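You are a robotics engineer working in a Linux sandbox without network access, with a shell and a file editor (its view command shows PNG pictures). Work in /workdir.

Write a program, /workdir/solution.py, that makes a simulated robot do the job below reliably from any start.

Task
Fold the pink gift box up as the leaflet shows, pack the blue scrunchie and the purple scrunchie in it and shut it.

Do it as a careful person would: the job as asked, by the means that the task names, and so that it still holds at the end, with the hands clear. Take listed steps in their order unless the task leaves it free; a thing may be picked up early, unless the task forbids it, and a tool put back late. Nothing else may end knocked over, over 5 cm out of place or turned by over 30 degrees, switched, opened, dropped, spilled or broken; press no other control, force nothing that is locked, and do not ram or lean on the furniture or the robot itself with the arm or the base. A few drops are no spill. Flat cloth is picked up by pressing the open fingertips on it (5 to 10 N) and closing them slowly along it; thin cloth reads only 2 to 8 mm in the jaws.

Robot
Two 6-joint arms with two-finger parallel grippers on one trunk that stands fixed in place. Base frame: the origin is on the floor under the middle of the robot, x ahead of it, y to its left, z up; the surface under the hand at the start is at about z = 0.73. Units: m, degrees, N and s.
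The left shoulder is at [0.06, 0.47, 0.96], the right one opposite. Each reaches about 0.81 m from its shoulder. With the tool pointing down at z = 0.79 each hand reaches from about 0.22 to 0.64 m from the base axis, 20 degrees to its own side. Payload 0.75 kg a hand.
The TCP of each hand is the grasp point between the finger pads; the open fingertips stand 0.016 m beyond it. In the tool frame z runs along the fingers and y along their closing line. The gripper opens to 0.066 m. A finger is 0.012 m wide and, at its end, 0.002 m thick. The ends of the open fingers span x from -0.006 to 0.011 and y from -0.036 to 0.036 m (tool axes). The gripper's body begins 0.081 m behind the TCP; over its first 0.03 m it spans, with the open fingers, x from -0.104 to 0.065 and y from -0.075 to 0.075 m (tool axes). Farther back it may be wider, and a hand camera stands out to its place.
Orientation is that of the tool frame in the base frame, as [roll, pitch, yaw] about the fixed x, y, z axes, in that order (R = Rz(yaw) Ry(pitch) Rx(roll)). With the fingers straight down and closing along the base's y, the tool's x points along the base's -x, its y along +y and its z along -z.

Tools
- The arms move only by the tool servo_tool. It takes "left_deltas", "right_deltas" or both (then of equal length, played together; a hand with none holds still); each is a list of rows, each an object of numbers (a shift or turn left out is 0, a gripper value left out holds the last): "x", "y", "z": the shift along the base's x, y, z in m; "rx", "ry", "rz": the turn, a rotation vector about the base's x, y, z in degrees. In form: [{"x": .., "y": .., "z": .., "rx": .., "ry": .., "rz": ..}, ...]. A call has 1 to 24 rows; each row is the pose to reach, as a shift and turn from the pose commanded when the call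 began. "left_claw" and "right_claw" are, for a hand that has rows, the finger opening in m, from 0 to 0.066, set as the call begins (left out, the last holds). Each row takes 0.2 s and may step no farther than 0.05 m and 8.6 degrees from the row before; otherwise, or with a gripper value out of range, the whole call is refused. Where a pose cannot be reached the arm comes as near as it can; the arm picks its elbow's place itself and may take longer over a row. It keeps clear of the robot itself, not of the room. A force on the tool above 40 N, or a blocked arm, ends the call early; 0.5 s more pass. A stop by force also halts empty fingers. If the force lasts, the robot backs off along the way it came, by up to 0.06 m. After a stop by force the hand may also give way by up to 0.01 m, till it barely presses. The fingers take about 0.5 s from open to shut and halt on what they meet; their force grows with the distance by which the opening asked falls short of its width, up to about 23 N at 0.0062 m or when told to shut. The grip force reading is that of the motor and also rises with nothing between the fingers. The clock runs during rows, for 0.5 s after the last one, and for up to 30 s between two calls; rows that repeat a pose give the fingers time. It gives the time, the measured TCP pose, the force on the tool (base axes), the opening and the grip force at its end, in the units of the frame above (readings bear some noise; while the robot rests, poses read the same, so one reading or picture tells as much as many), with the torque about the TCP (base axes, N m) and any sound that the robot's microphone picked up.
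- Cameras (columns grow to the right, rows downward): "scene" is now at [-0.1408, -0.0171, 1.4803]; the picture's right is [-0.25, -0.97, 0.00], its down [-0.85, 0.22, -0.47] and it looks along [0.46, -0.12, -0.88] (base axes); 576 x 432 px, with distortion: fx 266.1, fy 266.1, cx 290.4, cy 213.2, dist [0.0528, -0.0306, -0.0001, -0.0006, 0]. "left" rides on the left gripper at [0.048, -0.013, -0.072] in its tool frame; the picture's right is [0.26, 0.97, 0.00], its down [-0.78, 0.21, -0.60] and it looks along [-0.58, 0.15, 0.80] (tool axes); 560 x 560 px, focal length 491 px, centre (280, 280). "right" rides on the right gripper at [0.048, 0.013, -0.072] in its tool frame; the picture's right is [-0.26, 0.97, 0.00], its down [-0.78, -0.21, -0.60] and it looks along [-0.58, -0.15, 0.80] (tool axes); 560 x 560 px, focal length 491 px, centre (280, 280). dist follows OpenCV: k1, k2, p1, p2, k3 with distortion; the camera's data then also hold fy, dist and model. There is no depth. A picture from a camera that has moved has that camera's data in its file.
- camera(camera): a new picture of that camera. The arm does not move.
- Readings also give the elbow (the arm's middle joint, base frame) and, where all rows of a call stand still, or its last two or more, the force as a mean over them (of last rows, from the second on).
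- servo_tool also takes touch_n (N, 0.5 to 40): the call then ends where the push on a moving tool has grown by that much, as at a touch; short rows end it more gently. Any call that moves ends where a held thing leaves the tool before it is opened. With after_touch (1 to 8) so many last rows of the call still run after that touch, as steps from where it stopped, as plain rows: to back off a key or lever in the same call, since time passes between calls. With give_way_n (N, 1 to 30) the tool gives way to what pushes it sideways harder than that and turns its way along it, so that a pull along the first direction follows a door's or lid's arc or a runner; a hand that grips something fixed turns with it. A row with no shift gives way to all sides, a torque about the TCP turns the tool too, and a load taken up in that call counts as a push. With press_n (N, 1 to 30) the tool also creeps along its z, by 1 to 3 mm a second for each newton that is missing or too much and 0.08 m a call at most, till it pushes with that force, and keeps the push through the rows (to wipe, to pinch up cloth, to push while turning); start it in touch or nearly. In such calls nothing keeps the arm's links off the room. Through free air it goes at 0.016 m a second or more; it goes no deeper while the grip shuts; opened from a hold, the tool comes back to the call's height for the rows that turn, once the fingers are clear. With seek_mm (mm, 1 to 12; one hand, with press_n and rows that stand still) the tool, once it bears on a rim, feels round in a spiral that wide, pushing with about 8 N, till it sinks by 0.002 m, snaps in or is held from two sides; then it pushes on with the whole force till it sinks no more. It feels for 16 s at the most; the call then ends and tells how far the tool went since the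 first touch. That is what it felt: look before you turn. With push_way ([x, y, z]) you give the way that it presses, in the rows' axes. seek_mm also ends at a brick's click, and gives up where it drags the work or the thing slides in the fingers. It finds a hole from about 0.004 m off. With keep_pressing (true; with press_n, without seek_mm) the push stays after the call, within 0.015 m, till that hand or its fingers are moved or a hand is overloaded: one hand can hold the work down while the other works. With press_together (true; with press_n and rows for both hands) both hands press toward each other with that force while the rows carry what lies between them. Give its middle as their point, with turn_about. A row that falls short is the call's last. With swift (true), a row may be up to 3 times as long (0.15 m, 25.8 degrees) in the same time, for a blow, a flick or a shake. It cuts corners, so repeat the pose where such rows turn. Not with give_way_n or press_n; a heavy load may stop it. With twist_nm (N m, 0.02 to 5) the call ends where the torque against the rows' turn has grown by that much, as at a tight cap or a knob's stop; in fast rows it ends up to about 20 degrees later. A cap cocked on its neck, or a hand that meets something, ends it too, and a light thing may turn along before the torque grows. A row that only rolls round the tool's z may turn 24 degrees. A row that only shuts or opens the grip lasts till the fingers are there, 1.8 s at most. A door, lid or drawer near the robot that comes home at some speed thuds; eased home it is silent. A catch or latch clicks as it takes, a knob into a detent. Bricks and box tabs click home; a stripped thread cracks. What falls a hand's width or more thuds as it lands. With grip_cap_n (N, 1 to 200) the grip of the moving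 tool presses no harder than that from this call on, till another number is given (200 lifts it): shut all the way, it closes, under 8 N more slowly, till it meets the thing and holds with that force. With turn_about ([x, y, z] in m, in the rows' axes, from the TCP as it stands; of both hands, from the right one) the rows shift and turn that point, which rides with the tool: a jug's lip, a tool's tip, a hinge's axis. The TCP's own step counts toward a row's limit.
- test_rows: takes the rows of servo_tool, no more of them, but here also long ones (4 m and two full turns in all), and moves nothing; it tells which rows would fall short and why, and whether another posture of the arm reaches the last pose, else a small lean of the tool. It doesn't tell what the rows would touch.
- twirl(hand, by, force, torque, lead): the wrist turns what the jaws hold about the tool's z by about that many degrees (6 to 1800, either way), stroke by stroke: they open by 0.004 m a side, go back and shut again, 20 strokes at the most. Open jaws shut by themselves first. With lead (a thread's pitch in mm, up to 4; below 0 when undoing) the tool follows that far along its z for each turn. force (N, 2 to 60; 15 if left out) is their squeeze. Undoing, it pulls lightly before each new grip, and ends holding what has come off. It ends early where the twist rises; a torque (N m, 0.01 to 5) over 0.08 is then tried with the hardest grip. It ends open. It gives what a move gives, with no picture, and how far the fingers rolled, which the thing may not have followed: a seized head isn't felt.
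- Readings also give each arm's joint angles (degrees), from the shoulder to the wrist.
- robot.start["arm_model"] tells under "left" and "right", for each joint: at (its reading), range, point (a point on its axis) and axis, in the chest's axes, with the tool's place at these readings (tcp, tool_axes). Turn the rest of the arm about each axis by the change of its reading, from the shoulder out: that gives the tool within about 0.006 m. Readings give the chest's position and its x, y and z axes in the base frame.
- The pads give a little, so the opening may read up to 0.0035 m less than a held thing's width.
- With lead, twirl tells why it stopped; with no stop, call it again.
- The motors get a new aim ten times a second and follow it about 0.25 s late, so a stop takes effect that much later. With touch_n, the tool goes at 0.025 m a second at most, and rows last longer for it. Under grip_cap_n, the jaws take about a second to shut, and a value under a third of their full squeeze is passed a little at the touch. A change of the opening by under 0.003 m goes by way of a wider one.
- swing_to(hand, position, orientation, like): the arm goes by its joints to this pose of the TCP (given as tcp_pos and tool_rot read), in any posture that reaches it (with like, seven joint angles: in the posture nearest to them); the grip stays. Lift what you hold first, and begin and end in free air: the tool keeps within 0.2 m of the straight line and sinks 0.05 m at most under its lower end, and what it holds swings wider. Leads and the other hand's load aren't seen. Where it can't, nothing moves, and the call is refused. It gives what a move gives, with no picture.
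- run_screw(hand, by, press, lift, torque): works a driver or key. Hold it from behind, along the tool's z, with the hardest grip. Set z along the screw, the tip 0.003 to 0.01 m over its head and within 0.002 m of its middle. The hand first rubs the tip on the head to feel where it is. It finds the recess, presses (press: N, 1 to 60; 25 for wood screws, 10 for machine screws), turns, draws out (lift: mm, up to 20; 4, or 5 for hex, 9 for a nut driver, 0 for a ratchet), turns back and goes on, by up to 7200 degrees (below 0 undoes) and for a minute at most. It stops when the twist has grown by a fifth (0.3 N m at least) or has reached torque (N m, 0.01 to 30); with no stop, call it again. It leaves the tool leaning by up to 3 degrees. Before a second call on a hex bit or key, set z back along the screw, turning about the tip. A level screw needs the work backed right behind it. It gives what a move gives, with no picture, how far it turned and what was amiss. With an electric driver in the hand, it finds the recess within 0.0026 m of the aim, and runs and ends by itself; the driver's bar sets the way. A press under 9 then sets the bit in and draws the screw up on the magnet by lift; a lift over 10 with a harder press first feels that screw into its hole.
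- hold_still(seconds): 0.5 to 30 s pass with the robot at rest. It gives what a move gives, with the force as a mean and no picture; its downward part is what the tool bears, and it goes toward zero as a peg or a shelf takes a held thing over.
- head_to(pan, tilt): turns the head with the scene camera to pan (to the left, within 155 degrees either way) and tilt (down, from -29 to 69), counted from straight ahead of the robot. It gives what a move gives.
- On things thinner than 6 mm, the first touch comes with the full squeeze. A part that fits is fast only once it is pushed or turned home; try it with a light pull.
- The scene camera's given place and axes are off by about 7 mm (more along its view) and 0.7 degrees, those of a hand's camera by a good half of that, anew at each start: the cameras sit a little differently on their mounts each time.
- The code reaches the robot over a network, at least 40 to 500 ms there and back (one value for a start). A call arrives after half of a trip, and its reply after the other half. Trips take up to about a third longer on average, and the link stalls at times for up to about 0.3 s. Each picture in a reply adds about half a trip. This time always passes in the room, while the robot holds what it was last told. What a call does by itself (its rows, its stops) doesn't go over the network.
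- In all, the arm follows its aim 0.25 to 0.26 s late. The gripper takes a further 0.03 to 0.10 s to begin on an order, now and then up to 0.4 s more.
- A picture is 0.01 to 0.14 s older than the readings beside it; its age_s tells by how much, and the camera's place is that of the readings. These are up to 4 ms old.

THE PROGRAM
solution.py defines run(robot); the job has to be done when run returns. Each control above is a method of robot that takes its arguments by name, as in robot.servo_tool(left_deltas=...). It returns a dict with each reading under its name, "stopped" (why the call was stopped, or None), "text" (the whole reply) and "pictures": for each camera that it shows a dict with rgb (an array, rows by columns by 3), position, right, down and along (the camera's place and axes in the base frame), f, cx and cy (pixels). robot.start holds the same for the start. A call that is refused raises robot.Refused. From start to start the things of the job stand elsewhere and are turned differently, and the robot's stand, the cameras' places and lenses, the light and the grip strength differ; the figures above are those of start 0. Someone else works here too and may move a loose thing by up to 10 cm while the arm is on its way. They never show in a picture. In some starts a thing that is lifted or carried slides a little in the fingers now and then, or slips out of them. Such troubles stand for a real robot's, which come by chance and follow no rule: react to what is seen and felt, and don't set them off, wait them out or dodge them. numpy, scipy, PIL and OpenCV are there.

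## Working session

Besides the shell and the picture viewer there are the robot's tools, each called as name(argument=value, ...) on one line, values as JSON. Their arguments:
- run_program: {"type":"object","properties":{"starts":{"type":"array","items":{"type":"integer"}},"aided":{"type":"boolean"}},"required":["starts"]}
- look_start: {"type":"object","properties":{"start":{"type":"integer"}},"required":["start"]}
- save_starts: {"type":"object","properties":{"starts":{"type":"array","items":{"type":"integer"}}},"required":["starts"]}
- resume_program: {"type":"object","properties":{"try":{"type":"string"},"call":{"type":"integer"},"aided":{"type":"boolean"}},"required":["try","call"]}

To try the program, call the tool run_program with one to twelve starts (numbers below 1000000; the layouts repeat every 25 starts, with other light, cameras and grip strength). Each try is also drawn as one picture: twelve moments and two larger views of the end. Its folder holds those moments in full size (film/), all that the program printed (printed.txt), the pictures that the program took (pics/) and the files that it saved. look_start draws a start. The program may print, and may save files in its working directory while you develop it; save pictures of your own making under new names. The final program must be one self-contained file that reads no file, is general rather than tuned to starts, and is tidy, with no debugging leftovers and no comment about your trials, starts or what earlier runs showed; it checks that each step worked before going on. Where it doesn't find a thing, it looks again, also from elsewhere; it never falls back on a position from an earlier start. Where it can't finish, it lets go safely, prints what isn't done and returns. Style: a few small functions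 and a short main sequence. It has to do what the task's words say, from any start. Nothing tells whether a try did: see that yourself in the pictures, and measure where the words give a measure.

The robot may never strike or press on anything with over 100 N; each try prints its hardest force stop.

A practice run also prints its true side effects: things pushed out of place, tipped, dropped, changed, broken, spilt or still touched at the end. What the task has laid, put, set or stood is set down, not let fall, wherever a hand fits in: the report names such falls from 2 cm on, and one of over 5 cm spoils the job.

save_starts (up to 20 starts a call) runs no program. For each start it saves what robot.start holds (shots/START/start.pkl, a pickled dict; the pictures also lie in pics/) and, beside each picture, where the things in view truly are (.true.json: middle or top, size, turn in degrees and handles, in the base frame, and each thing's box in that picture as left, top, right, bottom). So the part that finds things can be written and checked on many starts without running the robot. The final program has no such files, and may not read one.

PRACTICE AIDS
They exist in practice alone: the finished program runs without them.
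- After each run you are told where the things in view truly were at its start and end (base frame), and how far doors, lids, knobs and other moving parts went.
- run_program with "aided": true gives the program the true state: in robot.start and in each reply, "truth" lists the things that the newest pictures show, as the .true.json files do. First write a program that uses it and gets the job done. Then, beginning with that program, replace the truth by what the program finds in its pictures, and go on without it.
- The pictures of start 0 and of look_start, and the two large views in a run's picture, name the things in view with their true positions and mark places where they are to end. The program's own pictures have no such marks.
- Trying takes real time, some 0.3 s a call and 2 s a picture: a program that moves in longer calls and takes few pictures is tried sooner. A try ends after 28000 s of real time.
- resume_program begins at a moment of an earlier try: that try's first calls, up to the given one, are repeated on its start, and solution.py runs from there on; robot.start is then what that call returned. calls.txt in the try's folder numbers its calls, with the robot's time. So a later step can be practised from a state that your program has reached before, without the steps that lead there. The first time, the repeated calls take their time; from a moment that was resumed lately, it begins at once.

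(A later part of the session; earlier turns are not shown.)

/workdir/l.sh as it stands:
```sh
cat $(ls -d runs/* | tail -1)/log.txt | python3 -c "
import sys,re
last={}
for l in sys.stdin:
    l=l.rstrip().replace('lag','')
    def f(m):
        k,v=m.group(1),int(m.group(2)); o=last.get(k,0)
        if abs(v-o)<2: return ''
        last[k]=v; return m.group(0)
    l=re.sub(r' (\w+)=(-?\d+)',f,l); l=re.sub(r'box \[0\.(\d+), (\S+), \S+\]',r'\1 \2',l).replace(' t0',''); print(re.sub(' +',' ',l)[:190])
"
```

resume_program(try="runs/045_start0", call=182, aided=true)

```text
start 0: the program ran to its end; ended at 506 s after 148 calls; force stops 0; side effects: none; picture: runs/047_start0/film.png
truly, at the start (base frame, m): pink gift box middle [0.405, -0.042, 0.731], turned 16.0 degrees; blue scrunchie middle [0.563, 0.213, 0.739], turned -127.0 degrees; pink gift box inside top [0.404, -0.041, 0.733], turned 16.0 degrees; purple scrunchie middle [0.506, -0.358, 0.739], turned -65.0 degrees; pink gift box lid middle [0.357, 0.123, 0.731], turned to -0.0 degrees (shut 90.0, open 0.0); pink gift box lid flap middle [0.336, 0.199, 0.731], turned to 0.0 degrees (shut 90.0, open 0.0); pink gift box left lid wing middle [0.26, 0.098, 0.731], turned to 0.0 degrees (shut 90.0, open 0.0); pink gift box back wall middle [0.38, 0.043, 0.731], turned to -0.0 degrees (shut 90.0, open 0.0); pink gift box inner wall middle [0.445, -0.181, 0.731], turned to -0.0 degrees (shut 90.0, open 0.0); pink gift box right lid wing middle [0.453, 0.154, 0.731], turned to 0.0 degrees (shut 90.0, open 0.0); pink gift box wall top middle [0.437, -0.154, 0.731], turned to -0.0 degrees (shut 90.0, open 0.0); pink gift box left back ear middle [0.274, 0.012, 0.731], turned to 0.0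 degrees (shut 90.0, open 0.0); pink gift box left front ear middle [0.323, -0.159, 0.731], turned to -0.0 degrees (shut 90.0, open 0.0); pink gift box front wall middle [0.429, -0.128, 0.731], turned to -0.0 degrees (shut 90.0, open 0.0); pink gift box right back ear middle [0.487, 0.073, 0.731], turned to 0.0 degrees (shut 90.0, open 0.0); pink gift box left side middle [0.298, -0.073, 0.731], turned to -0.0 degrees (shut 90.0, open 0.0)
truly, at the end (base frame, m): pink gift box middle [0.375, -0.037, 0.731], turned -3.0 degrees; purple scrunchie middle [0.506, -0.358, 0.739], turned -65.0 degrees; pink gift box back wall middle [0.378, 0.028, 0.756], turned to 88.7 degrees (shut 90.0, open 0.0); pink gift box wall top middle [0.372, -0.098, 0.781], turned to 82.1 degrees (shut 90.0, open 0.0); pink gift box lid flap middle [0.372, -0.09, 0.775], turned to 93.9 degrees (shut 90.0, open 0.0); pink gift box lid middle [0.375, -0.031, 0.788], turned to 84.3 degrees (shut 90.0, open 0.0); pink gift box left back ear middle [0.319, 0.025, 0.756], turned to 93.7 degrees (shut 90.0, open 0.0); pink gift box inner wall middle [0.372, -0.094, 0.757], turned to 96.9 degrees (shut 90.0, open 0.0); pink gift box front wall middle [0.371, -0.101, 0.756], turned to 89.5 degrees (shut 90.0, open 0.0); pink gift box left lid wing middle [0.275, -0.028, 0.79], turned to -6.6 degrees (shut 90.0, open 0.0); pink gift box right side middle [0.461, -0.042, 0.756], turned to 90.2 degrees (shut 90.0, open 0.0); pink gift box left side middle [0.288, -0.032, 0.756], turned to 89.0 degrees (shut 90.0, open 0.0); leaflet middle [0.777, -0.047, 0.863], turned -99.0 degrees
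truly, parts that move: pink gift box lid turns from 90 (shut) to 0 (open) degrees: -0 at the start, -1 to 91 on the way, 84.3 at the end; pink gift box lid flap turns from 90 (shut) to 0 (open) degrees: 0 at the start, 0 to 138.1 on the way, 93.9 at the end; pink gift box left lid wing turns from 90 (shut) to 0 (open) degrees: 0 at the start, -17.2 to 1.3 on the way, -6.6 at the end; pink gift box back wall turns from 90 (shut) to 0 (open) degrees: -0 at the start, -0.1 to 90.6 on the way, 88.7 at the end; pink gift box inner wall turns from 90 (shut) to 0 (open) degrees: -0 at the start, -0 to 96.9 on the way, 96.9 at the end; pink gift box right lid wing turns from 90 (shut) to 0 (open) degrees: 0 at the start, 0 to 172 on the way, 93.4 at the end; pink gift box wall top turns from 90 (shut) to 0 (open) degrees: -0 at the start, -0 to 83 on the way, 82.1 at the end; pink gift box left back ear turns from 90 (shut) to 0 (open) degrees: 0 at the start, 0 to 93.8 on the way, 93.7 at the end
```

```bash
cd /workdir; sh l.sh
```

```text
resync refused left
6 hold r [1.5 0.6 3.1] F[ 1. 9. 14.] 368 -0.034 -4.0 Ls=91 Rs=91 Lbe=94 F=90 T=83 I=96
 level [-0.4 0.9]
 shut 0.5/w56.6/g9/F7/[-17.5 -1.2 3. ]
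 ease 4.0/w56.5/g9/F13/[-17.2 -1.2 2.9]
 crimp 14 22.8/w55.1/g8/F12/[-16.3 -0.9 3.7]
 crimp 24 36.1/w50.9/g6/F6/[-13.5 -1. 4.8]
 crimp 31 14.8/w38.7/g0/F7/[-10.6 -5.6 4.9]
22 crimped 371 -0.032 -2.0 Rw=15
24 sweep l [3.8 1. 3. ] F[4. 0. 6.] 373 -0.03 0.0 Rw=148
25 press 170 at 170 r31 l [ 0.4 0.5 -1.5] F[ 7. -2. 8.] 373 -0.03 0.0 Rw=172
26 press 180 at 170 r31 l [1.7 0.4 3.7] F[ 1. 2. 15.] 373 -0.03 0.0
27 rest 373 -0.03 0.0 Rw=94
34 hold r [0.9 0.4 1.9] F[ 9. 11. 14.] 376 -0.029 0.0
STOP None ["left hand out of reach, approached as far as the arm can: row 1 (row 1: the arm would meet the robot's body; short by 0.012 m and 1.0 degrees)"]
resync refused left
 level [-0.2 6.7]
 shut 1.3/w43.7/g1/F4/[-14.1 0.8 3.4]
 ease 1.3/w43.5/g1/F11/[-14. 1. 2.9]
 crimp 14 1.3/w41.8/g0/F15/[-13.6 1.2 3.4]
 shut 1.3/w43.3/g1/F4/[-11.7 1. 3.5]
 ease 1.3/w42.8/g0/F13/[-11.4 1.3 2.9]
 crimp 14 1.3/w41.0/g0/F17/[-11. 1.7 3.1]
 shut 1.3/w43.5/g0/F5/[-13.5 2.1 3.4]
 ease 1.3/w42.2/g0/F14/[-13. 2. 3.2]
 crimp 14 1.3/w40.4/g0/F16/[-12.8 2.6 3.1]
64 crimped 375 -0.03 -1.0
66 sweep l [ 1.3 -0. 2. ] F[-6. 7. 3.] 375 -0.031 -1.0
67 press 170 at 171 r34 l [ 1.9 0.3 -1.7] F[-1. 3. 2.] 375 -0.031 -1.0
68 press 180 at 177 r31 l [-1.4 0.6 0.1] F[ 4. -2. 9.] 375 -0.031 -1.0
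69 rest 375 -0.031 -1.0
74 hold r [1.5 0.7 1.7] F[ 9. 12. 11.] 375 -0.03 -1.0
 level [0.5 0.6]
 shut 0.0/w54.1/g9/F13/[-15.9 -1.7 2.7]
 ease 4.2/w53.1/g9/F18/[-15.1 -1.5 2.7]
 crimp 14 21.5/w52.0/g8/F16/[-14.4 -1.8 3.2]
 crimp 24 34.9/w50.5/g9/F18/[-13.9 -1.8 3.4]
 crimp 33 45.3/w47.7/g8/F19/[-12.1 -1.5 3.9]
90 crimped 374 -0.032 -1.0 flap=19
95 hold r [-0.8 -0.2 2.3] F[ 9. 13. 10.] 374 -0.033 -1.0
97 shove 100 l [ 2.1 4.9 -1.8] F[-8. 8. 4.] 373 -0.034 -2.0 flap=75
98 shove 152 l [2.4 1.7 2.4] F[-6. 7. 8.] 373 -0.034 -2.0 flap=138
99 rest 373 -0.034 -2.0 flap=70
MARK 101
104 hold r [1. 0.1 0.4] F[ 8. 10. 12.] 373 -0.034 -2.0
106 pinched 2.0 l [ 0.5 -2.7 -1.1] F[-6. 4. 5.] r [1. 0.1 0.6] F[ 7. 9. 12.] 373 -0.034 -2.0
107 lifted l [-1.7 -1. -3.7] F[-12. 18. -3.] r [ 0.6 -0.2 0.5] F[ 5. 7. 13.] 372 -0.034 -2.0 B=51 lid=10 flap=66
109 rest 372 -0.035 -2.0 B=17
111 up 60 l [ 1.6 1.3 -0.7] F[-1. 3. -5.] r [ 2.7 -5.7 0.2] F[ 2. -0. 17.] 374 -0.04 -3.0 B=51
112 up 93 l [-0.1 0.8 -1.5] F[-7. 9. 2.] r [ 2.7 -5.7 0.2] F[ 2. -1. 17.] 374 -0.04 -3.0 B=82
115 rest 374 -0.039 -3.0 Rbe=92 B=33
MARK 115
119 ridge r [1.7 0.7 0.5] F[ 0. -4. 12.] 374 -0.039 -3.0
121 up 60 l [0.6 0.6 0.4] F[-1. 2. -5.] r [1.8 1.2 0.4] F[-0. -3. 13.] 374 -0.039 -3.0 B=59 lid=4
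122 up 90 l [ 1.3 1.6 -0.8] F[-6. 8. 2.] r [1.7 1.3 0.4] F[-1. -3. 14.] 374 -0.039 -3.0 B=84 lid=6
123 over 30 l [ 1.6 -0.6 4. ] F[-6. 7. 6.] r [1.7 1.3 0.4] F[-0. -4. 13.] 374 -0.039 -3.0 B=91 lid=23
124 over 52 l [ 0.4 -1.8 2.2] F[-6. 7. 9.] r [1.7 1.3 0.4] F[ 1. -4. 13.] 374 -0.039 -3.0 lid=46
MARK 126
127 free l [ 0.8 -2.4 1.2] F[-7. 7. 7.] r [ 1.6 -0.7 -0.2] F[ 5. 4. -5.] 374 -0.039 -3.0 lid=48
129 near l [-0.2 -1.6 1.9] F[-5. 5. 6.] r [0.4 1.1 0.9] F[-5. -5. 3.] 374 -0.039 -3.0 lid=54 flap=68
131 tuck 30 85 l [-0.6 -0.3 -0.1] F[ 3. -0. -5.] r [0.7 1.1 1.1] F[-4. -5. 4.] 374 -0.039 -3.0 flap=89
132 tuck 28 100 l [ 0.2 -0.5 0.5] F[-4. 5. 5.] r [ 0.8 -0.2 0.2] F[-6. -7. 4.] 375 -0.038 -3.0 lid=57 flap=94
133 tuck 26 112 l [0.3 0.1 0.7] F[-4. 5. 8.] r [ 1. -1. -0.8] F[-5. -8. 4.] 375 -0.038 -3.0 lid=60 flap=100
134 tuck 20 112 l [0.1 0.4 0.8] F[-6. 7. 8.] r [ 1. -0.6 -1.1] F[1. 0. 4.] 375 -0.037 -3.0 lid=66
135 tuck 14 108 l [0.1 0.1 1.2] F[-5. 7. 8.] r [ 1.4 -0.6 -0.9] F[1. 2. 3.] 375 -0.037 -3.0 lid=71 flap=98
MARK 136
137 off l [ 0. -0.7 1.2] F[-3. 5. 7.] r [ 0.3 1.1 -0.7] F[-7. -7. 1.] 375 -0.038 -3.0
138 press False l [-1.2 -0.3 -2.7] F[-3. 3. 4.] r [0.4 0.8 1.1] F[2. 1. 4.] 374 -0.038 -3.0 lid=81 flap=96
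139 press False l [-1.6 -0.5 -3.1] F[-3. 3. 4.] r [0.9 1.5 2.2] F[3. 2. 6.] 375 -0.037 -3.0 lid=86 flap=93 Lw=-9
140 press False l [-1.6 -0.5 -3.1] F[-3. 3. 2.] r [1. 1.5 3. ] F[1. 2. 7.] 375 -0.036 -3.0 lid=89 flap=90 Lw=-16
141 press False l [-1.6 -0.7 -3.2] F[-3. 3. 3.] r [ 0.6 -0.1 -0.5] F[ 2. 2. 17.] 374 -0.038 -3.0 Ls=89 lid=91
142 374 -0.038 -3.0
146 end 375 -0.037 -3.0 B=89 lid=84 flap=94 Lw=-7
```

```bash
cd /workdir; cat rect0.py flat.py ba.py ba2.py tips.py | cut -c1-260
```

```text
import pickle,json,numpy as np,cv2
from kin import *
def proj(c,P):
    X=(P-c['position'])@np.array([c['right'],c['down'],c['along']]).T
    x,y=X[...,0]/X[...,2],X[...,1]/X[...,2]
    if 'dist' in c:
        k1,k2,p1,p2,k3=c['dist'];r2=x*x+y*y;g=1+k1*r2+k2*r2*r2
        x,y=x*g+2*p1*x*y+p2*(r2+2*x*x),y*g+p1*(r2+2*y*y)+2*p2*x*y
    return np.stack([c['f']*x+c['cx'],c['f']*y+c['cy']],-1)
def truth(i):
    T={}
    for c in ['scene','left','right']:
        for t in json.load(open(f'shots/{i}/pics/000_{c}.true.json'))['things']: T[t['name']]=t
    return T
if __name__=='__main__':
  gy,gx=np.mgrid[-0.16:0.16:0.0005,-0.2:0.3:0.0005]
  acc=None;ims=[]
  for i in (5,2,9,11,15,20,21,22,23,24):
    s=pickle.load(open(f'shots/{i}/start.pkl','rb'));b=truth(i)['pink gift box'];c=s['pictures']['scene']
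    P=np.stack([gy,gx,gx*0+0.001],-1)@Rz(np.radians(b['yaw'])).T+b['centre']
    uv=proj(c,P).astype(np.float32); im=cv2.remap(c['rgb'],uv[...,0],uv[...,1],cv2.INTER_CUBIC).astype(np.float32)
    p=np.clip((im[...,0]-im[...,1])/(im.sum(-1)+30)*8,0,1)*np.clip((im[...,2]-im[...,1]*.8)/10,0,1)
    if acc is None: acc=p;W=np.eye(2,3,dtype=np.float32)
    else:
        sh,_=cv2.phaseCorrelate(acc,p); W=np.array([[1,0,sh[0]],[0,1,sh[1]]],np.float32)
        try: _,W=cv2.findTransformECC(acc,p,np.eye(2,3,dtype=np.float32),cv2.MOTION_AFFINE,(3,300,1e-6),None,15)
        except Exception: continue
    ims.append(cv2.warpAffine(im,W,im.shape[1::-1],flags=cv2.INTER_LINEAR+cv2.WARP_INVERSE_MAP)); print(i,W.round(3).ravel())
  cv2.imwrite('tmp/a.png',np.median(ims,0)[...,::-1])
  im=np.ascontiguousarray(np.median(ims,0)[...,::-1]).astype(np.uint8)
  for k in range(0,1000,40): cv2.line(im,(k,0),(k,640),(0,0,0),1) if 0 else None; cv2.putText(im,str(int((k-400)/2)),(k-10,12),0,.35,(255,0,0)); im[::4,k]=(255,0,0)
  for k in range(0,640,40): cv2.putText(im,str(int((k-320)/2)),(0,k+4),0,.35,(255,0,0)); im[k,::4]=(255,0,0)
  cv2.imwrite('tmp/a.png',im)
import pickle,json,numpy as np,cv2
from kin import *
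from rect0 import proj
from scipy.optimize import least_squares
from scipy.ndimage import map_coordinates as mc
np.set_printoptions(precision=2,suppress=True,linewidth=200)
HALF=[(0,271),(67,271),(75,231),(82,231),(82,224),(123,207),(123,172),(120,160),(113,145),(103,130),(93,122),(82,118),(82,113),(90,116),(123,116),(135,100),(136,61),(136,-61),(135,-102),(126,-119),(88.5,-119),(83,-120),(83,-167),(68,-167),(68,-170),(32,-170),(
def samples(half,step=4):
    P=[];N=[];I=[]
    for sg in (1,-1):
        for k,(a,b) in enumerate(zip(half[:-1],half[1:])):
            a,b=np.array(a,float),np.array(b,float);L=np.linalg.norm(b-a)
            if L<9: continue
            n=np.array([-(b-a)[1],(b-a)[0]])/L
            for t in np.linspace(2.5/L,1-2.5/L,max(2,int(L/step))):
                P.append((a+(b-a)*t)*[sg,1]);N.append(n*[sg,1]);I.append((k,t))
    return np.array(P)/1e3,np.array(N),np.array(I)
def maps(rgb):
    f=cv2.GaussianBlur(rgb.astype(np.float32),(0,0),0.8); r,g,b=f[...,0],f[...,1],f[...,2]
    return (r-g)/(r+g+b+10)*3, f.mean(-1), (b-g)/(r+g+b+10)*3
def moved(c,x):
    R=Rot.from_rotvec(x[3:]).as_matrix(); d=dict(c); d['position']=c['position']+x[:3]
    for k in('right','down','along'): d[k]=R@c[k]
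    return d
def fit(c,box,half=HALF):
    P,N,I=samples(half); pk,br,bl=maps(c['rgb']); x=np.zeros(6); Rb=Rz(box[2]); o=np.array([box[0],box[1],0.73])
    P3=np.c_[P,np.full(len(P),0.003)]@Rb.T+o; N3=np.c_[N,N[:,0]*0]@Rb.T
    away=((c['position']-P3)*N3).sum(1)>0; P3[away,2]-=0.003
    for rng in (70,50,30,18,10,6,4,4):
        cc=moved(c,x); uv=proj(cc,P3); t=proj(cc,P3+np.cross([0,0,1],N3)*1e-3)-uv; n=np.c_[-t[:,1],t[:,0]]; n/=np.linalg.norm(n,axis=1)[:,None]; n*=np.sign(((proj(cc,P3+N3*1e-3)-uv)*n).sum(1))[:,None]
        s=np.arange(-rng-4,rng+5); g=uv[:,None]+n[:,None]*s[:,None]
        S=lambda m: mc(m,[g[...,1],g[...,0]],order=1,cval=np.nan)
        p,b=S(pk),S(br)
        sc=np.where((b[:,8:]>60)&(b[:,:-8]>60)&(p[:,:-8]>.2)&(p[:,8:]<.13),p[:,3:-5]-p[:,5:-3],0); sc=np.nan_to_num(sc)*(1-.5*np.abs(s[4:-4])/rng)
        k=sc.argmax(1); ok=(sc.max(1)>.02)&((P3-cc['position'])@cc['along']>.03)
        ii=np.arange(len(k))[:,None]; kk=np.clip(k[:,None]+np.arange(-2,3),0,sc.shape[1]-1); w=np.maximum(sc[ii,kk],0)**2; off=(w*s[4:-4][kk]).sum(1)/(w.sum(1)+1e-9)
        tg=uv+n*off[:,None]
        if ok.sum()<20: return None
        f=lambda x: np.r_[((proj(moved(c,x),P3[ok])-tg[ok])*n[ok]).sum(1)/max(rng/8,.7),x[:3]/.012,x[3:]/.07]
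        r=least_squares(f,x,loss='cauchy',x_scale=.01); x=r.x
    e=r.fun[:-6]*.7; cov=np.linalg.inv(r.jac.T@r.jac)
    return x,e,ok,I,np.sqrt(np.diag(cov))
if __name__=='__main__':
    log=pickle.load(open('runs/004_start0/log.pkl','rb')); box=(0.405,-0.042,np.radians(16.1))
    gy,gx=np.mgrid[-0.15:0.15:0.00033,-0.18:0.28:0.00033]; G=np.stack([gy,gx,gx*0+0.003],-1)@Rz(box[2]).T+[box[0],box[1],.73]; ims=[];out=[]
    for h in('left','right'):
      for r,cmd,pics in log:
        if not pics: continue
        c=pics[h]; res=fit(c,box)
        if res is None: continue
        x,e,ok,I,sd=res; p,R=pose(r,h); dR=Rot.from_rotvec(x[3:]).as_matrix(); dp=c['position']+x[:3]+dR@(p-c['position'])-p
        print(h,ok.sum(),np.median(np.abs(e)).round(2),'tcp',dp*1e3,'rot(tool)',np.degrees(R.T@x[3:]),'sd',sd[:3]*1e3,np.degrees(sd[3:]),np.degrees(joints(r,h)).round(0))
        if ok.sum()>60 and np.median(np.abs(e))<1.5:
            uv=proj(moved(c,x),G).astype(np.float32); im=cv2.remap(c['rgb'].astype(np.float32),uv[...,0],uv[...,1],cv2.INTER_LINEAR,borderValue=(np.nan,)*3)
            fm=cv2.dilate(cv2.morphologyEx((c['rgb'].mean(-1)<55).astype(np.uint8),cv2.MORPH_OPEN,np.ones((15,15))),np.ones((15,15)))
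            bad=(cv2.remap(fm,uv[...,0],uv[...,1],0)>0)|(np.linalg.norm(G-c['position'],axis=-1)>.3)|((G-c['position'])@c['along']<.03); im[bad]=np.nan; ims.append(im.astype(np.float16))
    s=np.zeros(ims[0].shape);n=s*0
    for im in ims: s+=np.nan_to_num(im); n+=~np.isnan(im)
    im=np.ascontiguousarray((s/(n+1e-9))[...,::-1]*1.3).clip(0,255).astype(np.uint8)
    for sg in(1,-1): 
        for a,b in HALF: cv2.circle(im,(int((b+180)/.33),int((a*sg+150)/.33)),2,(255,0,0),-1)
    cv2.imwrite('tmp/a.png',im)
from flat import *
import flat
# outline chains (half), each with card on the right-hand side when walking
CH=[[(0,271.2),(67,271.2),(75,231.5)],[(75,231.2),(83,231.2),(83,224)],[(83,224),(123,207),(123,162),(113,145),(103,130),(93,122),(83,119)],
    [(90,117),(123,117),(135,99),(135,61)],[(136,61),(136,-61)],[(135,-61),(135,-102),(126,-119),(90,-119)],[(85,-119),(83,-167),(68,-167)],[(65,-170),(32,-170)],[(29,-167),(0,-167)]]
SLOT=[29,66,-58.5,-52]
def samp(CH,cnt=None):
    P=[];N=[];C=[];k=0
    for ch in CH:
        for a,b in zip(ch[:-1],ch[1:]):
            a,b=np.array(a,float),np.array(b,float);L=np.linalg.norm(b-a)
            n=np.array([-(b-a)[1],(b-a)[0]])/L
            t=np.linspace(2/L,1-2/L,max(2,int(L/4))) if cnt is None else cnt[k]; k+=1; C.append(t)
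            for sg in(1,-1): P.append((a+(b-a)*t[:,None])*[sg,1]);N.append(np.tile(n*[sg,1],(len(t),1)))
    return np.vstack(P)/1e3,np.vstack(N),C
def grav(h,q):
    p,R,J,e,w=fk(h,q,True); tau=np.zeros(6)
    ax=J[3:].T; pts=[SH[h],SH[h],e,w,w,w]
    for m,c,n in((0.8,(SH[h]+e)/2+(e-SH[h])*.15,2),(0.75,(e+w)/2,3),(0.9,w+(p-w)*.4,5)):
        for j in range(n): tau[j]+=np.cross(c-pts[j],[0,0,-9.81*m])@ax[j]
    return tau
def observe(c,x,box,P,N):
    pk,br,bl=maps(c['rgb']); Rb=Rz(box[2]); o=np.array([box[0],box[1],0.73])
    P3=np.c_[P,np.full(len(P),0.003)]@Rb.T+o; N3=np.c_[N,N[:,0]*0]@Rb.T
    away=((c['position']-P3)*N3).sum(1)>0; P3[away,2]-=0.003; rng=9
    cc=moved(c,x); uv=proj(cc,P3); t=proj(cc,P3+np.cross([0,0,1],N3)*1e-3)-uv; n=np.c_[-t[:,1],t[:,0]]; n/=np.linalg.norm(n,axis=1)[:,None]; n*=np.sign(((proj(cc,P3+N3*1e-3)-uv)*n).sum(1))[:,None]
    s=np.arange(-rng-4,rng+5); g=uv[:,None]+n[:,None]*s[:,None]
    S=lambda m: mc(m,[g[...,1],g[...,0]],order=1,cval=np.nan)
    p,b=S(pk),S(br)
    sc=np.where((b[:,8:]>60)&(b[:,:-8]>60)&(p[:,:-8]>.2)&(p[:,8:]<.13),p[:,3:-5]-p[:,5:-3],0); sc=np.nan_to_num(sc)
    k=sc.argmax(1); ok=(sc.max(1)>.03)&((P3-cc['position'])@cc['along']>.03)
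    ii=np.arange(len(k))[:,None]; kk=np.clip(k[:,None]+np.arange(-2,3),0,sc.shape[1]-1); w=np.maximum(sc[ii,kk],0)**2; off=(w*s[4:-4][kk]).sum(1)/(w.sum(1)+1e-9)
    return ok,(uv+n*off[:,None])[ok],n[ok],P3[ok,2]
if __name__=='__main__':
    log=pickle.load(open('runs/004_start0/log.pkl','rb')); box=(0.405,-0.042,np.radians(16.1)); P,N,cnt=samp(CH); obs=[]
    for h in('left','right'):
      for i,(r,cmd,pics) in enumerate(log):
        if not pics: continue
        c=pics[h]; res=fit(c,box)
        if res is None or res[2].sum()<50: continue
        obs.append((h,joints(r,h),pose(r,h),{k:v for k,v in c.items() if k!='rgb'},observe(c,res[0],box,P,N),r[h+'_contact_force'],i))
    pickle.dump(obs,open('tmp/obs0.pkl','wb'))
from ba import *
obs=pickle.load(open('tmp/obs0.pkl','rb')); box=(0.405,-0.042,np.radians(16.1)); P0,N,cnt=samp(CH)
V0=np.array([v for ch in CH for v in ch],float); G=[grav(o[0],o[1]) for o in obs]
def chains(V):
    o=[];k=0
    for ch in CH: o.append(V[k:k+len(ch)]);k+=len(ch)
    return o
def cam(o,g,a):
    h,q,(p,R),c=o[:4]; p0,R0=fk(h,q); p1,R1=fk(h,q+a[:6]+a[6:12]*g+a[18:24]*np.tanh(g/.02)); dR=R1@R0.T@R@Rot.from_rotvec(a[15:18]).as_matrix()@R.T
    d=dict(c); d['position']=p+p1-p0+R1@R0.T@(c['position']-p+R@a[12:15])
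    for k in('right','down','along'): d[k]=dR@c[k]
    return d
SIG=np.r_[[.04]*6,[.01,.01,.01,.1,.1,.1],[.004]*3,[.008]*3,[1e-5]*6]
def f(x,V=None,det=False):
    P=samp(chains(V0+x[48:].reshape(-1,2)),cnt)[0]@Rz(box[2])[:2,:2].T+box[:2]; out=[]
    for o,g in zip(obs,G):
        ok,tg,n,z=o[4]; a=x[:24] if o[0]=='left' else x[24:48]
        out.append(((proj(cam(o,g,a),np.c_[P[ok],z])-tg)*n).sum(1))
    if det: return out
    return np.r_[np.concatenate(out)/3,x[:24]/SIG,x[24:48]/SIG,x[48:]/1.5]
if __name__=='__main__':
    r=least_squares(f,np.zeros(48+V0.size),loss='soft_l1',x_scale=np.r_[SIG,SIG,np.ones(V0.size)]); x=r.x
    for a in(x[:24],x[24:48]): print('off',np.degrees(a[:6]),'flex deg/Nm',np.degrees(a[6:12]),'cam',a[12:15]*1e3,np.degrees(a[15:18]))
    print(np.array([np.sqrt(np.mean(e**2)) for e in f(x,det=True)]))
    print([c.round(1).tolist() for c in chains(V0+x[48:].reshape(-1,2))]); print(np.percentile(G,[5,50,95],axis=0))
    np.save('tmp/x0.npy',x)
from flat import *
def corners(c,h):
    im=c['rgb'] if h=='right' else c['rgb'][:,::-1]
    g=cv2.GaussianBlur(im.astype(np.float32).max(-1),(0,0),.8); out=[]
    m=(g<max(50,np.percentile(g,15)*1.0+28)).astype(np.uint8); m=cv2.morphologyEx(m,cv2.MORPH_OPEN,np.ones((3,3)))
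    n,lab=cv2.connectedComponents(m)
    for seed,dirs in (((545,200),((-1,-1),(-1,.25))),((60,400),((.3,-1),(1,-.25)))):
        v,u=np.nonzero(lab==lab[seed[1],seed[0]])
        if lab[seed[1],seed[0]]==0: return None
        for d in dirs:
            k=np.argmax(u*d[0]+v*d[1]); out.append((u[k] if h=='right' else 559-u[k],v[k]))
    return np.array(out,float)
def rays(c,p,R,uv):
    D=np.c_[(uv-280)/c['f'],np.ones(len(uv))]@np.array([c['right'],c['down'],c['along']]); return R.T@(c['position']-p),D@R
if __name__=='__main__':
  for h in SH:
    U=[]
    for i in range(25):
        s=pickle.load(open(f'shots/{i}/start.pkl','rb')); c=s['pictures'][h]; uv=corners(c,h)
        if uv is not None: U.append(uv)
    U=np.array(U); med=np.median(U,0); ok=(np.abs(U-med).max((1,2))<60); U=U[ok]; print(h,len(U),U.mean(0).ravel(),U.std(0).ravel())
    o,D=rays(c,*pose(s,h),U.mean(0)); sg=1 if h=='right' else -1
    for k in(0,1):
        f=lambda x:np.r_[np.cross(x*[1,sg,1]-o,D[k]),np.cross(x*[1,-sg,1]-o,D[k+2])]
        r=least_squares(f,[0,.033,.016]); print('  ',r.x*1e3,r.fun*1e3)
    print(o*1e3)
  out=pickle.load(open('runs/008_start0/out.pkl','rb'))
  for h,c,r in out[5:9]: print(h,r[h+'_width'],corners(c,h).ravel())
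```

```bash
cd /workdir; python3 - <<'E'
import json,pickle,numpy as np
for k in range(25):
    T=json.load(open('shots/%d/pics/000_scene.true.json'%k)); T=T if isinstance(T,list) else T['things']; T={t['name']:t for t in T}
    b=T['pink gift box']; g=lambda n:(T[n]['centre'][:2] if n in T else None)
    print(k,b['centre'],b['yaw'],'blue',g('blue scrunchie'),'purp',g('purple scrunchie'),'leaf',g('leaflet'),T.get('leaflet',{}).get('yaw'))
r=pickle.load(open('shots/0/start.pkl','rb')); print({k:v for k,v in r['pictures']['scene'].items() if k!='rgb'}); print(T['blue scrunchie'] if 'blue scrunchie' in T else '')
E
```

```text
0 [0.405, -0.042, 0.731] 16.0 blue [0.563, 0.213] purp [0.506, -0.358] leaf None None
1 [0.421, 0.004, 0.731] 46.0 blue [0.608, 0.21] purp [0.291, -0.216] leaf None None
2 [0.457, -0.037, 0.731] 17.0 blue [0.644, 0.208] purp [0.59, -0.32] leaf None None
3 [0.387, -0.13, 0.731] 11.0 blue [0.395, 0.205] purp [0.396, -0.389] leaf None None
4 [0.296, -0.01, 0.731] 14.0 blue [0.489, 0.249] purp [0.503, -0.227] leaf [0.699, 0.03] -92.0
5 [0.462, -0.011, 0.731] 9.0 blue [0.499, 0.383] purp [0.554, -0.27] leaf None None
6 [0.414, 0.01, 0.731] -24.0 blue [0.428, 0.401] purp [0.545, -0.28] leaf None None
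7 [0.402, -0.063, 0.731] 33.0 blue [0.48, 0.177] purp [0.343, -0.372] leaf None None
8 [0.424, -0.109, 0.731] -8.0 blue [0.604, 0.128] purp [0.496, -0.373] leaf None None
9 [0.432, -0.013, 0.731] 23.0 blue [0.486, 0.321] purp [0.562, -0.31] leaf None None
10 [0.338, 0.017, 0.731] 42.0 blue [0.397, 0.248] purp [0.369, -0.265] leaf [0.676, -0.063] -98.0
11 [0.396, -0.097, 0.731] 14.0 blue [0.481, 0.373] purp [0.455, -0.324] leaf None None
12 [0.372, 0.119, 0.731] 168.0 blue [0.441, 0.359] purp [0.368, -0.211] leaf None None
13 [0.374, -0.03, 0.731] 22.0 blue [0.311, 0.307] purp [0.299, -0.314] leaf [0.652, -0.082] -104.0
14 [0.367, -0.076, 0.731] 165.0 blue [0.441, 0.239] purp [0.391, -0.401] leaf [0.628, -0.155] -101.0
15 [0.456, 0.099, 0.731] 14.0 blue [0.621, 0.323] purp [0.595, -0.165] leaf None None
16 [0.317, -0.016, 0.731] 3.0 blue [0.571, 0.28] purp [0.31, -0.243] leaf [0.639, -0.044] -82.0
17 [0.399, -0.029, 0.731] 172.0 blue [0.441, 0.27] purp [0.648, -0.208] leaf None None
18 [0.434, -0.084, 0.731] 30.0 blue [0.326, 0.331] purp [0.563, -0.293] leaf None None
19 [0.343, 0.157, 0.731] -171.0 blue [0.531, 0.397] purp [0.393, -0.177] leaf None None
20 [0.395, 0.099, 0.731] -176.0 blue [0.39, 0.346] purp [0.333, -0.274] leaf None None
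21 [0.451, 0.027, 0.731] -15.0 blue [0.544, 0.462] purp [0.334, -0.208] leaf None None
22 [0.405, 0.018, 0.731] -19.0 blue [0.388, 0.351] purp [0.43, -0.276] leaf None None
23 [0.457, 0.003, 0.731] -14.0 blue [0.674, 0.277] purp [0.36, -0.304] leaf None None
24 [0.398, 0.094, 0.731] -172.0 blue [0.393, 0.399] purp [0.378, -0.23] leaf None None
{'position': array([-0.1408, -0.0171,  1.4803]), 'right': array([-0.2497, -0.9683,  0.    ]), 'down': array([-0.8534,  0.2201, -0.4725]), 'along': array([ 0.4575, -0.118 , -0.8813]), 'f': 266.1, 'cx': 290.4, 'cy': 213.2, 'fy': 266.1, 'dist': array([ 0.0528, -0.0306, -0.0001, -0.0006,  0.    ]), 'model': 'radial', 'age_s': 0.037}
{'name': 'blue scrunchie', 'centre': [0.393, 0.399, 0.739], 'size': [0.057, 0.057, 0.019], 'yaw': -21.0, 'tilt': 0, 'foot_top_z': [0.73, 0.749], 'box': [193, 181, 209, 195]}
```

```bash
cd /workdir && ls && wc -l *.py && cat kin.py mot.py
```

```text
an1.py
an2.py
an3.py
an4.py
an5.py
b.sh
ba.py
ba2.py
body.py
dev.py
e.py
e_027.py
e_030.py
e_main.py
flat.py
kin.py
l.sh
lib0.py
mock.py
mont.py
mot.py
ops.py
opt.py
pics
rect0.py
runs
shots
solution.py
start0
t1.py
tips.py
tmp
v.sh
   25 an1.py
   17 an2.py
   15 an3.py
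   18 an4.py
   16 an5.py
   42 ba.py
   26 ba2.py
   28 body.py
   66 dev.py
   24 e.py
   19 e_027.py
   23 e_030.py
   15 e_main.py
   62 flat.py
   35 kin.py
   29 lib0.py
   61 mock.py
   17 mont.py
  106 mot.py
  168 ops.py
   28 opt.py
   33 rect0.py
  399 solution.py
    8 t1.py
   28 tips.py
 1308 total
import numpy as np
from scipy.spatial.transform import Rotation as Rot
SH = {'left': np.array([0.06, 0.47, 0.96]), 'right': np.array([0.06, -0.47, 0.96])}
L1, L2, L3, OFF = 0.30594, 0.300, 0.1997, np.arctan2(0.06, 0.3)
def Rx(a): c, s = np.cos(a), np.sin(a); return np.array([[1, 0, 0], [0, c, -s], [0, s, c]])
def Ry(a): c, s = np.cos(a), np.sin(a); return np.array([[c, 0, s], [0, 1, 0], [-s, 0, c]])
def Rz(a): c, s = np.cos(a), np.sin(a); return np.array([[c, -s, 0], [s, c, 0], [0, 0, 1]])
TOOL = Ry(np.pi / 2)
MIR = {'left': np.array([-1, 1, 1, -1, 1, -1]), 'right': np.ones(6)}
def joints(r, h):
    return np.radians(np.array(r[h + '_joint angles'])[[0, 1, 3, 4, 5, 6]]) * MIR[h]
def fk(h, q, full=False):
    R1 = Rz(q[0]); R2 = R1 @ Ry(q[1]); e = SH[h] + R2 @ np.array([0.06, 0, 0.3])
    R3 = R2 @ Ry(q[2] - np.pi / 2); w = e + R3[:, 0] * L2
    R4 = R3 @ Rx(q[3]); R5 = R4 @ Ry(q[4]); R6 = R5 @ Rx(q[5]); p = w + R5[:, 0] * L3
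    if not full: return p, R6 @ TOOL
    ax = [R1[:, 2], R2[:, 1], R3[:, 1], R3[:, 0], R5[:, 1], R5[:, 0]]; pt = [SH[h], SH[h], e, w, w, w]
    J = np.array([np.r_[np.cross(a, p - o), a] for a, o in zip(ax, pt)]).T
    return p, R6 @ TOOL, J, e, w
def ik(h, p, R, near=None):
    R6 = R @ TOOL.T; w = p - R6[:, 0] * L3 - SH[h]
    q0 = np.arctan2(w[1], w[0]); rr = np.hypot(w[0], w[1]); d = np.linalg.norm(w)
    if d > L1 + L2 - 1e-4: return None
    a = np.arccos((L1 ** 2 + d * d - L2 ** 2) / (2 * L1 * d)); b = np.arccos((L1 ** 2 + L2 ** 2 - d * d) / (2 * L1 * L2))
    q1 = np.arctan2(rr, w[2]) - a - OFF; q2 = np.pi - b + OFF
    M = (Rz(q0) @ Ry(q1 + q2 - np.pi / 2)).T @ R6
    q4 = np.arccos(np.clip(M[0, 0], -1, 1)); q3 = np.arctan2(M[1, 0], -M[2, 0]); q5 = np.arctan2(M[0, 1], M[0, 2])
    q = np.array([q0, q1, q2, q3, q4, q5])
    if near is not None:
        wrap = lambda x: (x + np.pi) % (2 * np.pi) - np.pi
        alt = np.array([q0, q1, q2, wrap(q3 + np.pi), -q4, wrap(q5 + np.pi)])
        if np.abs(alt - near).sum() < np.abs(q - near).sum(): q = alt
    return q
def pose(r, h):
    return np.array(r[h + '_tcp_pos']), Rot.from_euler('xyz', r[h + '_tool_rot'], degrees=True).as_matrix()
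import re
def grav(h,q):
    p,R,J,e,w=fk(h,q,True); tau=np.zeros(6)
    ax=J[3:].T; pts=[SH[h],SH[h],e,w,w,w]
    for m,c,n in((0.8,(SH[h]+e)/2+(e-SH[h])*.15,2),(0.75,(e+w)/2,3),(0.9,w+(p-w)*.4,5)):
        for j in range(n): tau[j]+=np.cross(c-pts[j],[0,0,-9.81*m])@ax[j]
    return tau
TIP = 0.019
KP = np.array([180, 250, 400, 65, 105, 12.])
def rotvec(R): return Rot.from_matrix(R).as_rotvec()
def rotm(v): return Rot.from_rotvec(v).as_matrix()
def aim(az, tilt, roll=0.0):
    return Rz(np.radians(az)) @ Ry(np.radians(90 - tilt)) @ Rx(np.radians(roll)) @ TOOL

class Arm:
    def __init__(s, name, r):
        s.name = name; s.off = np.zeros(6)
        s.load = np.zeros(3); s.trim = np.zeros(6); s.sent = None; s.stale = False; s.bias = np.zeros(3)
        s.read(r); s.cmd = s.q.copy(); s.goal = s.q.copy(); s.side = np.zeros(6); s.claw = 0.066
    def read(s, r):
        q = joints(r, s.name); p, R = pose(r, s.name); p0, R0, J, _, _ = fk(s.name, q, True)
        W = np.array([1e4, 1e4, 1e4, 1500, 1500, 1500]); A = J * W[:, None]
        s.q = q + np.linalg.solve(A.T @ A + np.eye(6) * 1500 ** 2, A.T @ (W * np.r_[p - p0, rotvec(R @ R0.T)]))
        s.force = np.array(r[s.name + "_contact_force"]); s.moment = np.array(r[s.name + "_moment"]); s.width = r[s.name + '_width']
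    def tip(s, q=None):
        p, R = fk(s.name, (s.q if q is None else q) + s.off)
        return p + R[:, 2] * TIP + s.bias, R
    def solve(s, p, R, near):
        q = ik(s.name, p - s.bias - R[:, 2] * TIP, R)
        if q is None: raise RuntimeError('out of reach %s %s' % (s.name, p * 1e3))
        return q - s.off
    def drive(s, q):
        s.goal = q; g = grav(s.name, q); _, R, J, _, _ = fk(s.name, q, True)
        tau = J.T @ np.r_[s.load, np.cross(R[:, 2] * TIP, s.load)]; q = q + s.trim + tau / KP
        if s.sent is not None: s.side = np.clip(s.side + (q - s.sent) / np.radians(0.1), -1, 1)
        s.sent = q
        sag = [0, -0.2 - 0.155 * g[1], -0.08 * g[2], -2.4 * g[3], -0.12, 0]
        band = [0.15, 0.43 + 0.09 * abs(g[1] - tau[1]), 0.42, 0.05, 0.18, 0.15]
        return q + np.radians(sag + band * s.side)

class Rig:
    def __init__(s, robot):
        s.robot = robot; s.r = robot.start; s.n = 0
        s.arms = {h: Arm(h, s.r) for h in SH}
    def calls(s): return s.n
    def take(s, r):
        s.r = r; s.n += 1
        if 'left_width' not in r: return r
        for a in s.arms.values(): a.read(r)
        if r['stopped'] or 'out of reach' in r['text']: log('STOP', r['stopped'], [l for l in r['text'].split('\n') if 'reach' in l])
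        return r
    def swing(s, h, q):
        a = s.arms[h]; a.trim = np.zeros(6); a.load = np.zeros(3); a.sent = a.q; a.stale = False; a.cmd = a.drive(q); p, R = fk(h, a.cmd)
        like = np.insert(np.degrees(a.cmd * MIR[h]), 2, 0)
        return s.take(s.robot.swing_to(hand=h, position=p.tolist(), orientation=Rot.from_matrix(R).as_euler('xyz', degrees=True).tolist(), like=like.tolist()))
    def resync(s, h):
        try: s.swing(h, s.arms[h].q)
        except s.robot.Refused: log('resync refused', h)
    def recover(s, moving):
        """A stop resets both arms' commands: set them anew and let a holding hand press again."""
        for h in sorted(s.arms, key=lambda h: h in moving):
            a = s.arms[h]; goal, load = a.goal, a.load; s.resync(h)
            if h not in moving: a.load = load; s.play({h: [goal] * 2}, again=False)
    def play(s, paths, again=True, **kw):
        for h in paths:
            if s.arms[h].stale: s.resync(h)
        arms = [s.arms[h] for h in paths]; cmds = [[a.cmd for a in arms]]; index = [0]
        for i in range(max(map(len, paths.values()))):
            new = [a.drive(p[min(i, len(p) - 1)]) for a, p in zip(arms, paths.values())]; old = cmds[-1]; n = 1
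            for a, u, v in zip(arms, old, new):
                (p0, R0), (p1, R1) = fk(a.name, u), fk(a.name, v)
                n = max(n, int(np.linalg.norm(p1 - p0) / 0.04) + 1, int(np.linalg.norm(rotvec(R1 @ R0.T)) / np.radians(7.5)) + 1)
            cmds += [[u + (v - u) * t / n for u, v in zip(old, new)] for t in range(1, n + 1)]; index += [i] * n
        for k in range(1, len(cmds), 24):
            args = {}
            for i, a in enumerate(arms):
                p0, R0 = fk(a.name, a.cmd); rows = []
                for c in cmds[k:k + 24]:
                    a.cmd = c[i]; p, R = fk(a.name, a.cmd)
                    rows.append(dict(zip(('x', 'y', 'z', 'rx', 'ry', 'rz'), np.r_[p - p0, np.degrees(rotvec(R @ R0.T))].tolist())))
                args[a.name + '_deltas'] = rows; args[a.name + '_claw'] = a.claw
            r = s.take(s.robot.servo_tool(**args, **kw)); why = r['stopped']
            if why or 'out of reach' in r['text']:
                loads = [a.load for a in arms]; s.recover(paths)
                if not (again and why and 'left the tool' in why): return False
                i = index[min(k + int(re.search(r'row (\d+)', why).group(1)) - 1, len(index) - 1)]
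                for a, load in zip(arms, loads): a.load = load
                return s.play({h: p[min(i, len(p) - 1):] for h, p in paths.items()}, again=False, **kw)
        return True
    def line(s, h, poses, step=0.025, turn=5.0):
        a = s.arms[h]; p0, R0 = a.tip(a.goal); q = a.goal; out = []
        for p, R in poses:
            p = np.array(p, float); R = R0 if R is None else R; v = rotvec(R @ R0.T)
            n = int(max(1, np.ceil(np.linalg.norm(p - p0) / step), np.ceil(np.degrees(np.linalg.norm(v)) / turn)))
            for t in np.arange(1, n + 1) / n:
                q = a.solve(p0 + (p - p0) * t, rotm(v * t) @ R0, q); out.append(q)
            p0, R0 = p, R
        return out
    def jline(s, h, q):
        a = s.arms[h]
        for n in range(1, 100):
            path = [a.goal + (q - a.goal) * t / n for t in range(n + 1)]; P = [fk(h, x) for x in path]
            if all(np.linalg.norm(u[0] - v[0]) < 0.028 and np.linalg.norm(rotvec(u[1] @ v[1].T)) < np.radians(5.5) for u, v in zip(P, P[1:])) and np.abs(q - a.goal).max() / n < np.radians(8): return path[1:]
    def move(s, h, *poses, step=0.025, claw=None, **kw):
        if claw is not None: s.arms[h].claw = claw
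        return s.play({h: s.line(h, poses, step)}, **kw)
```

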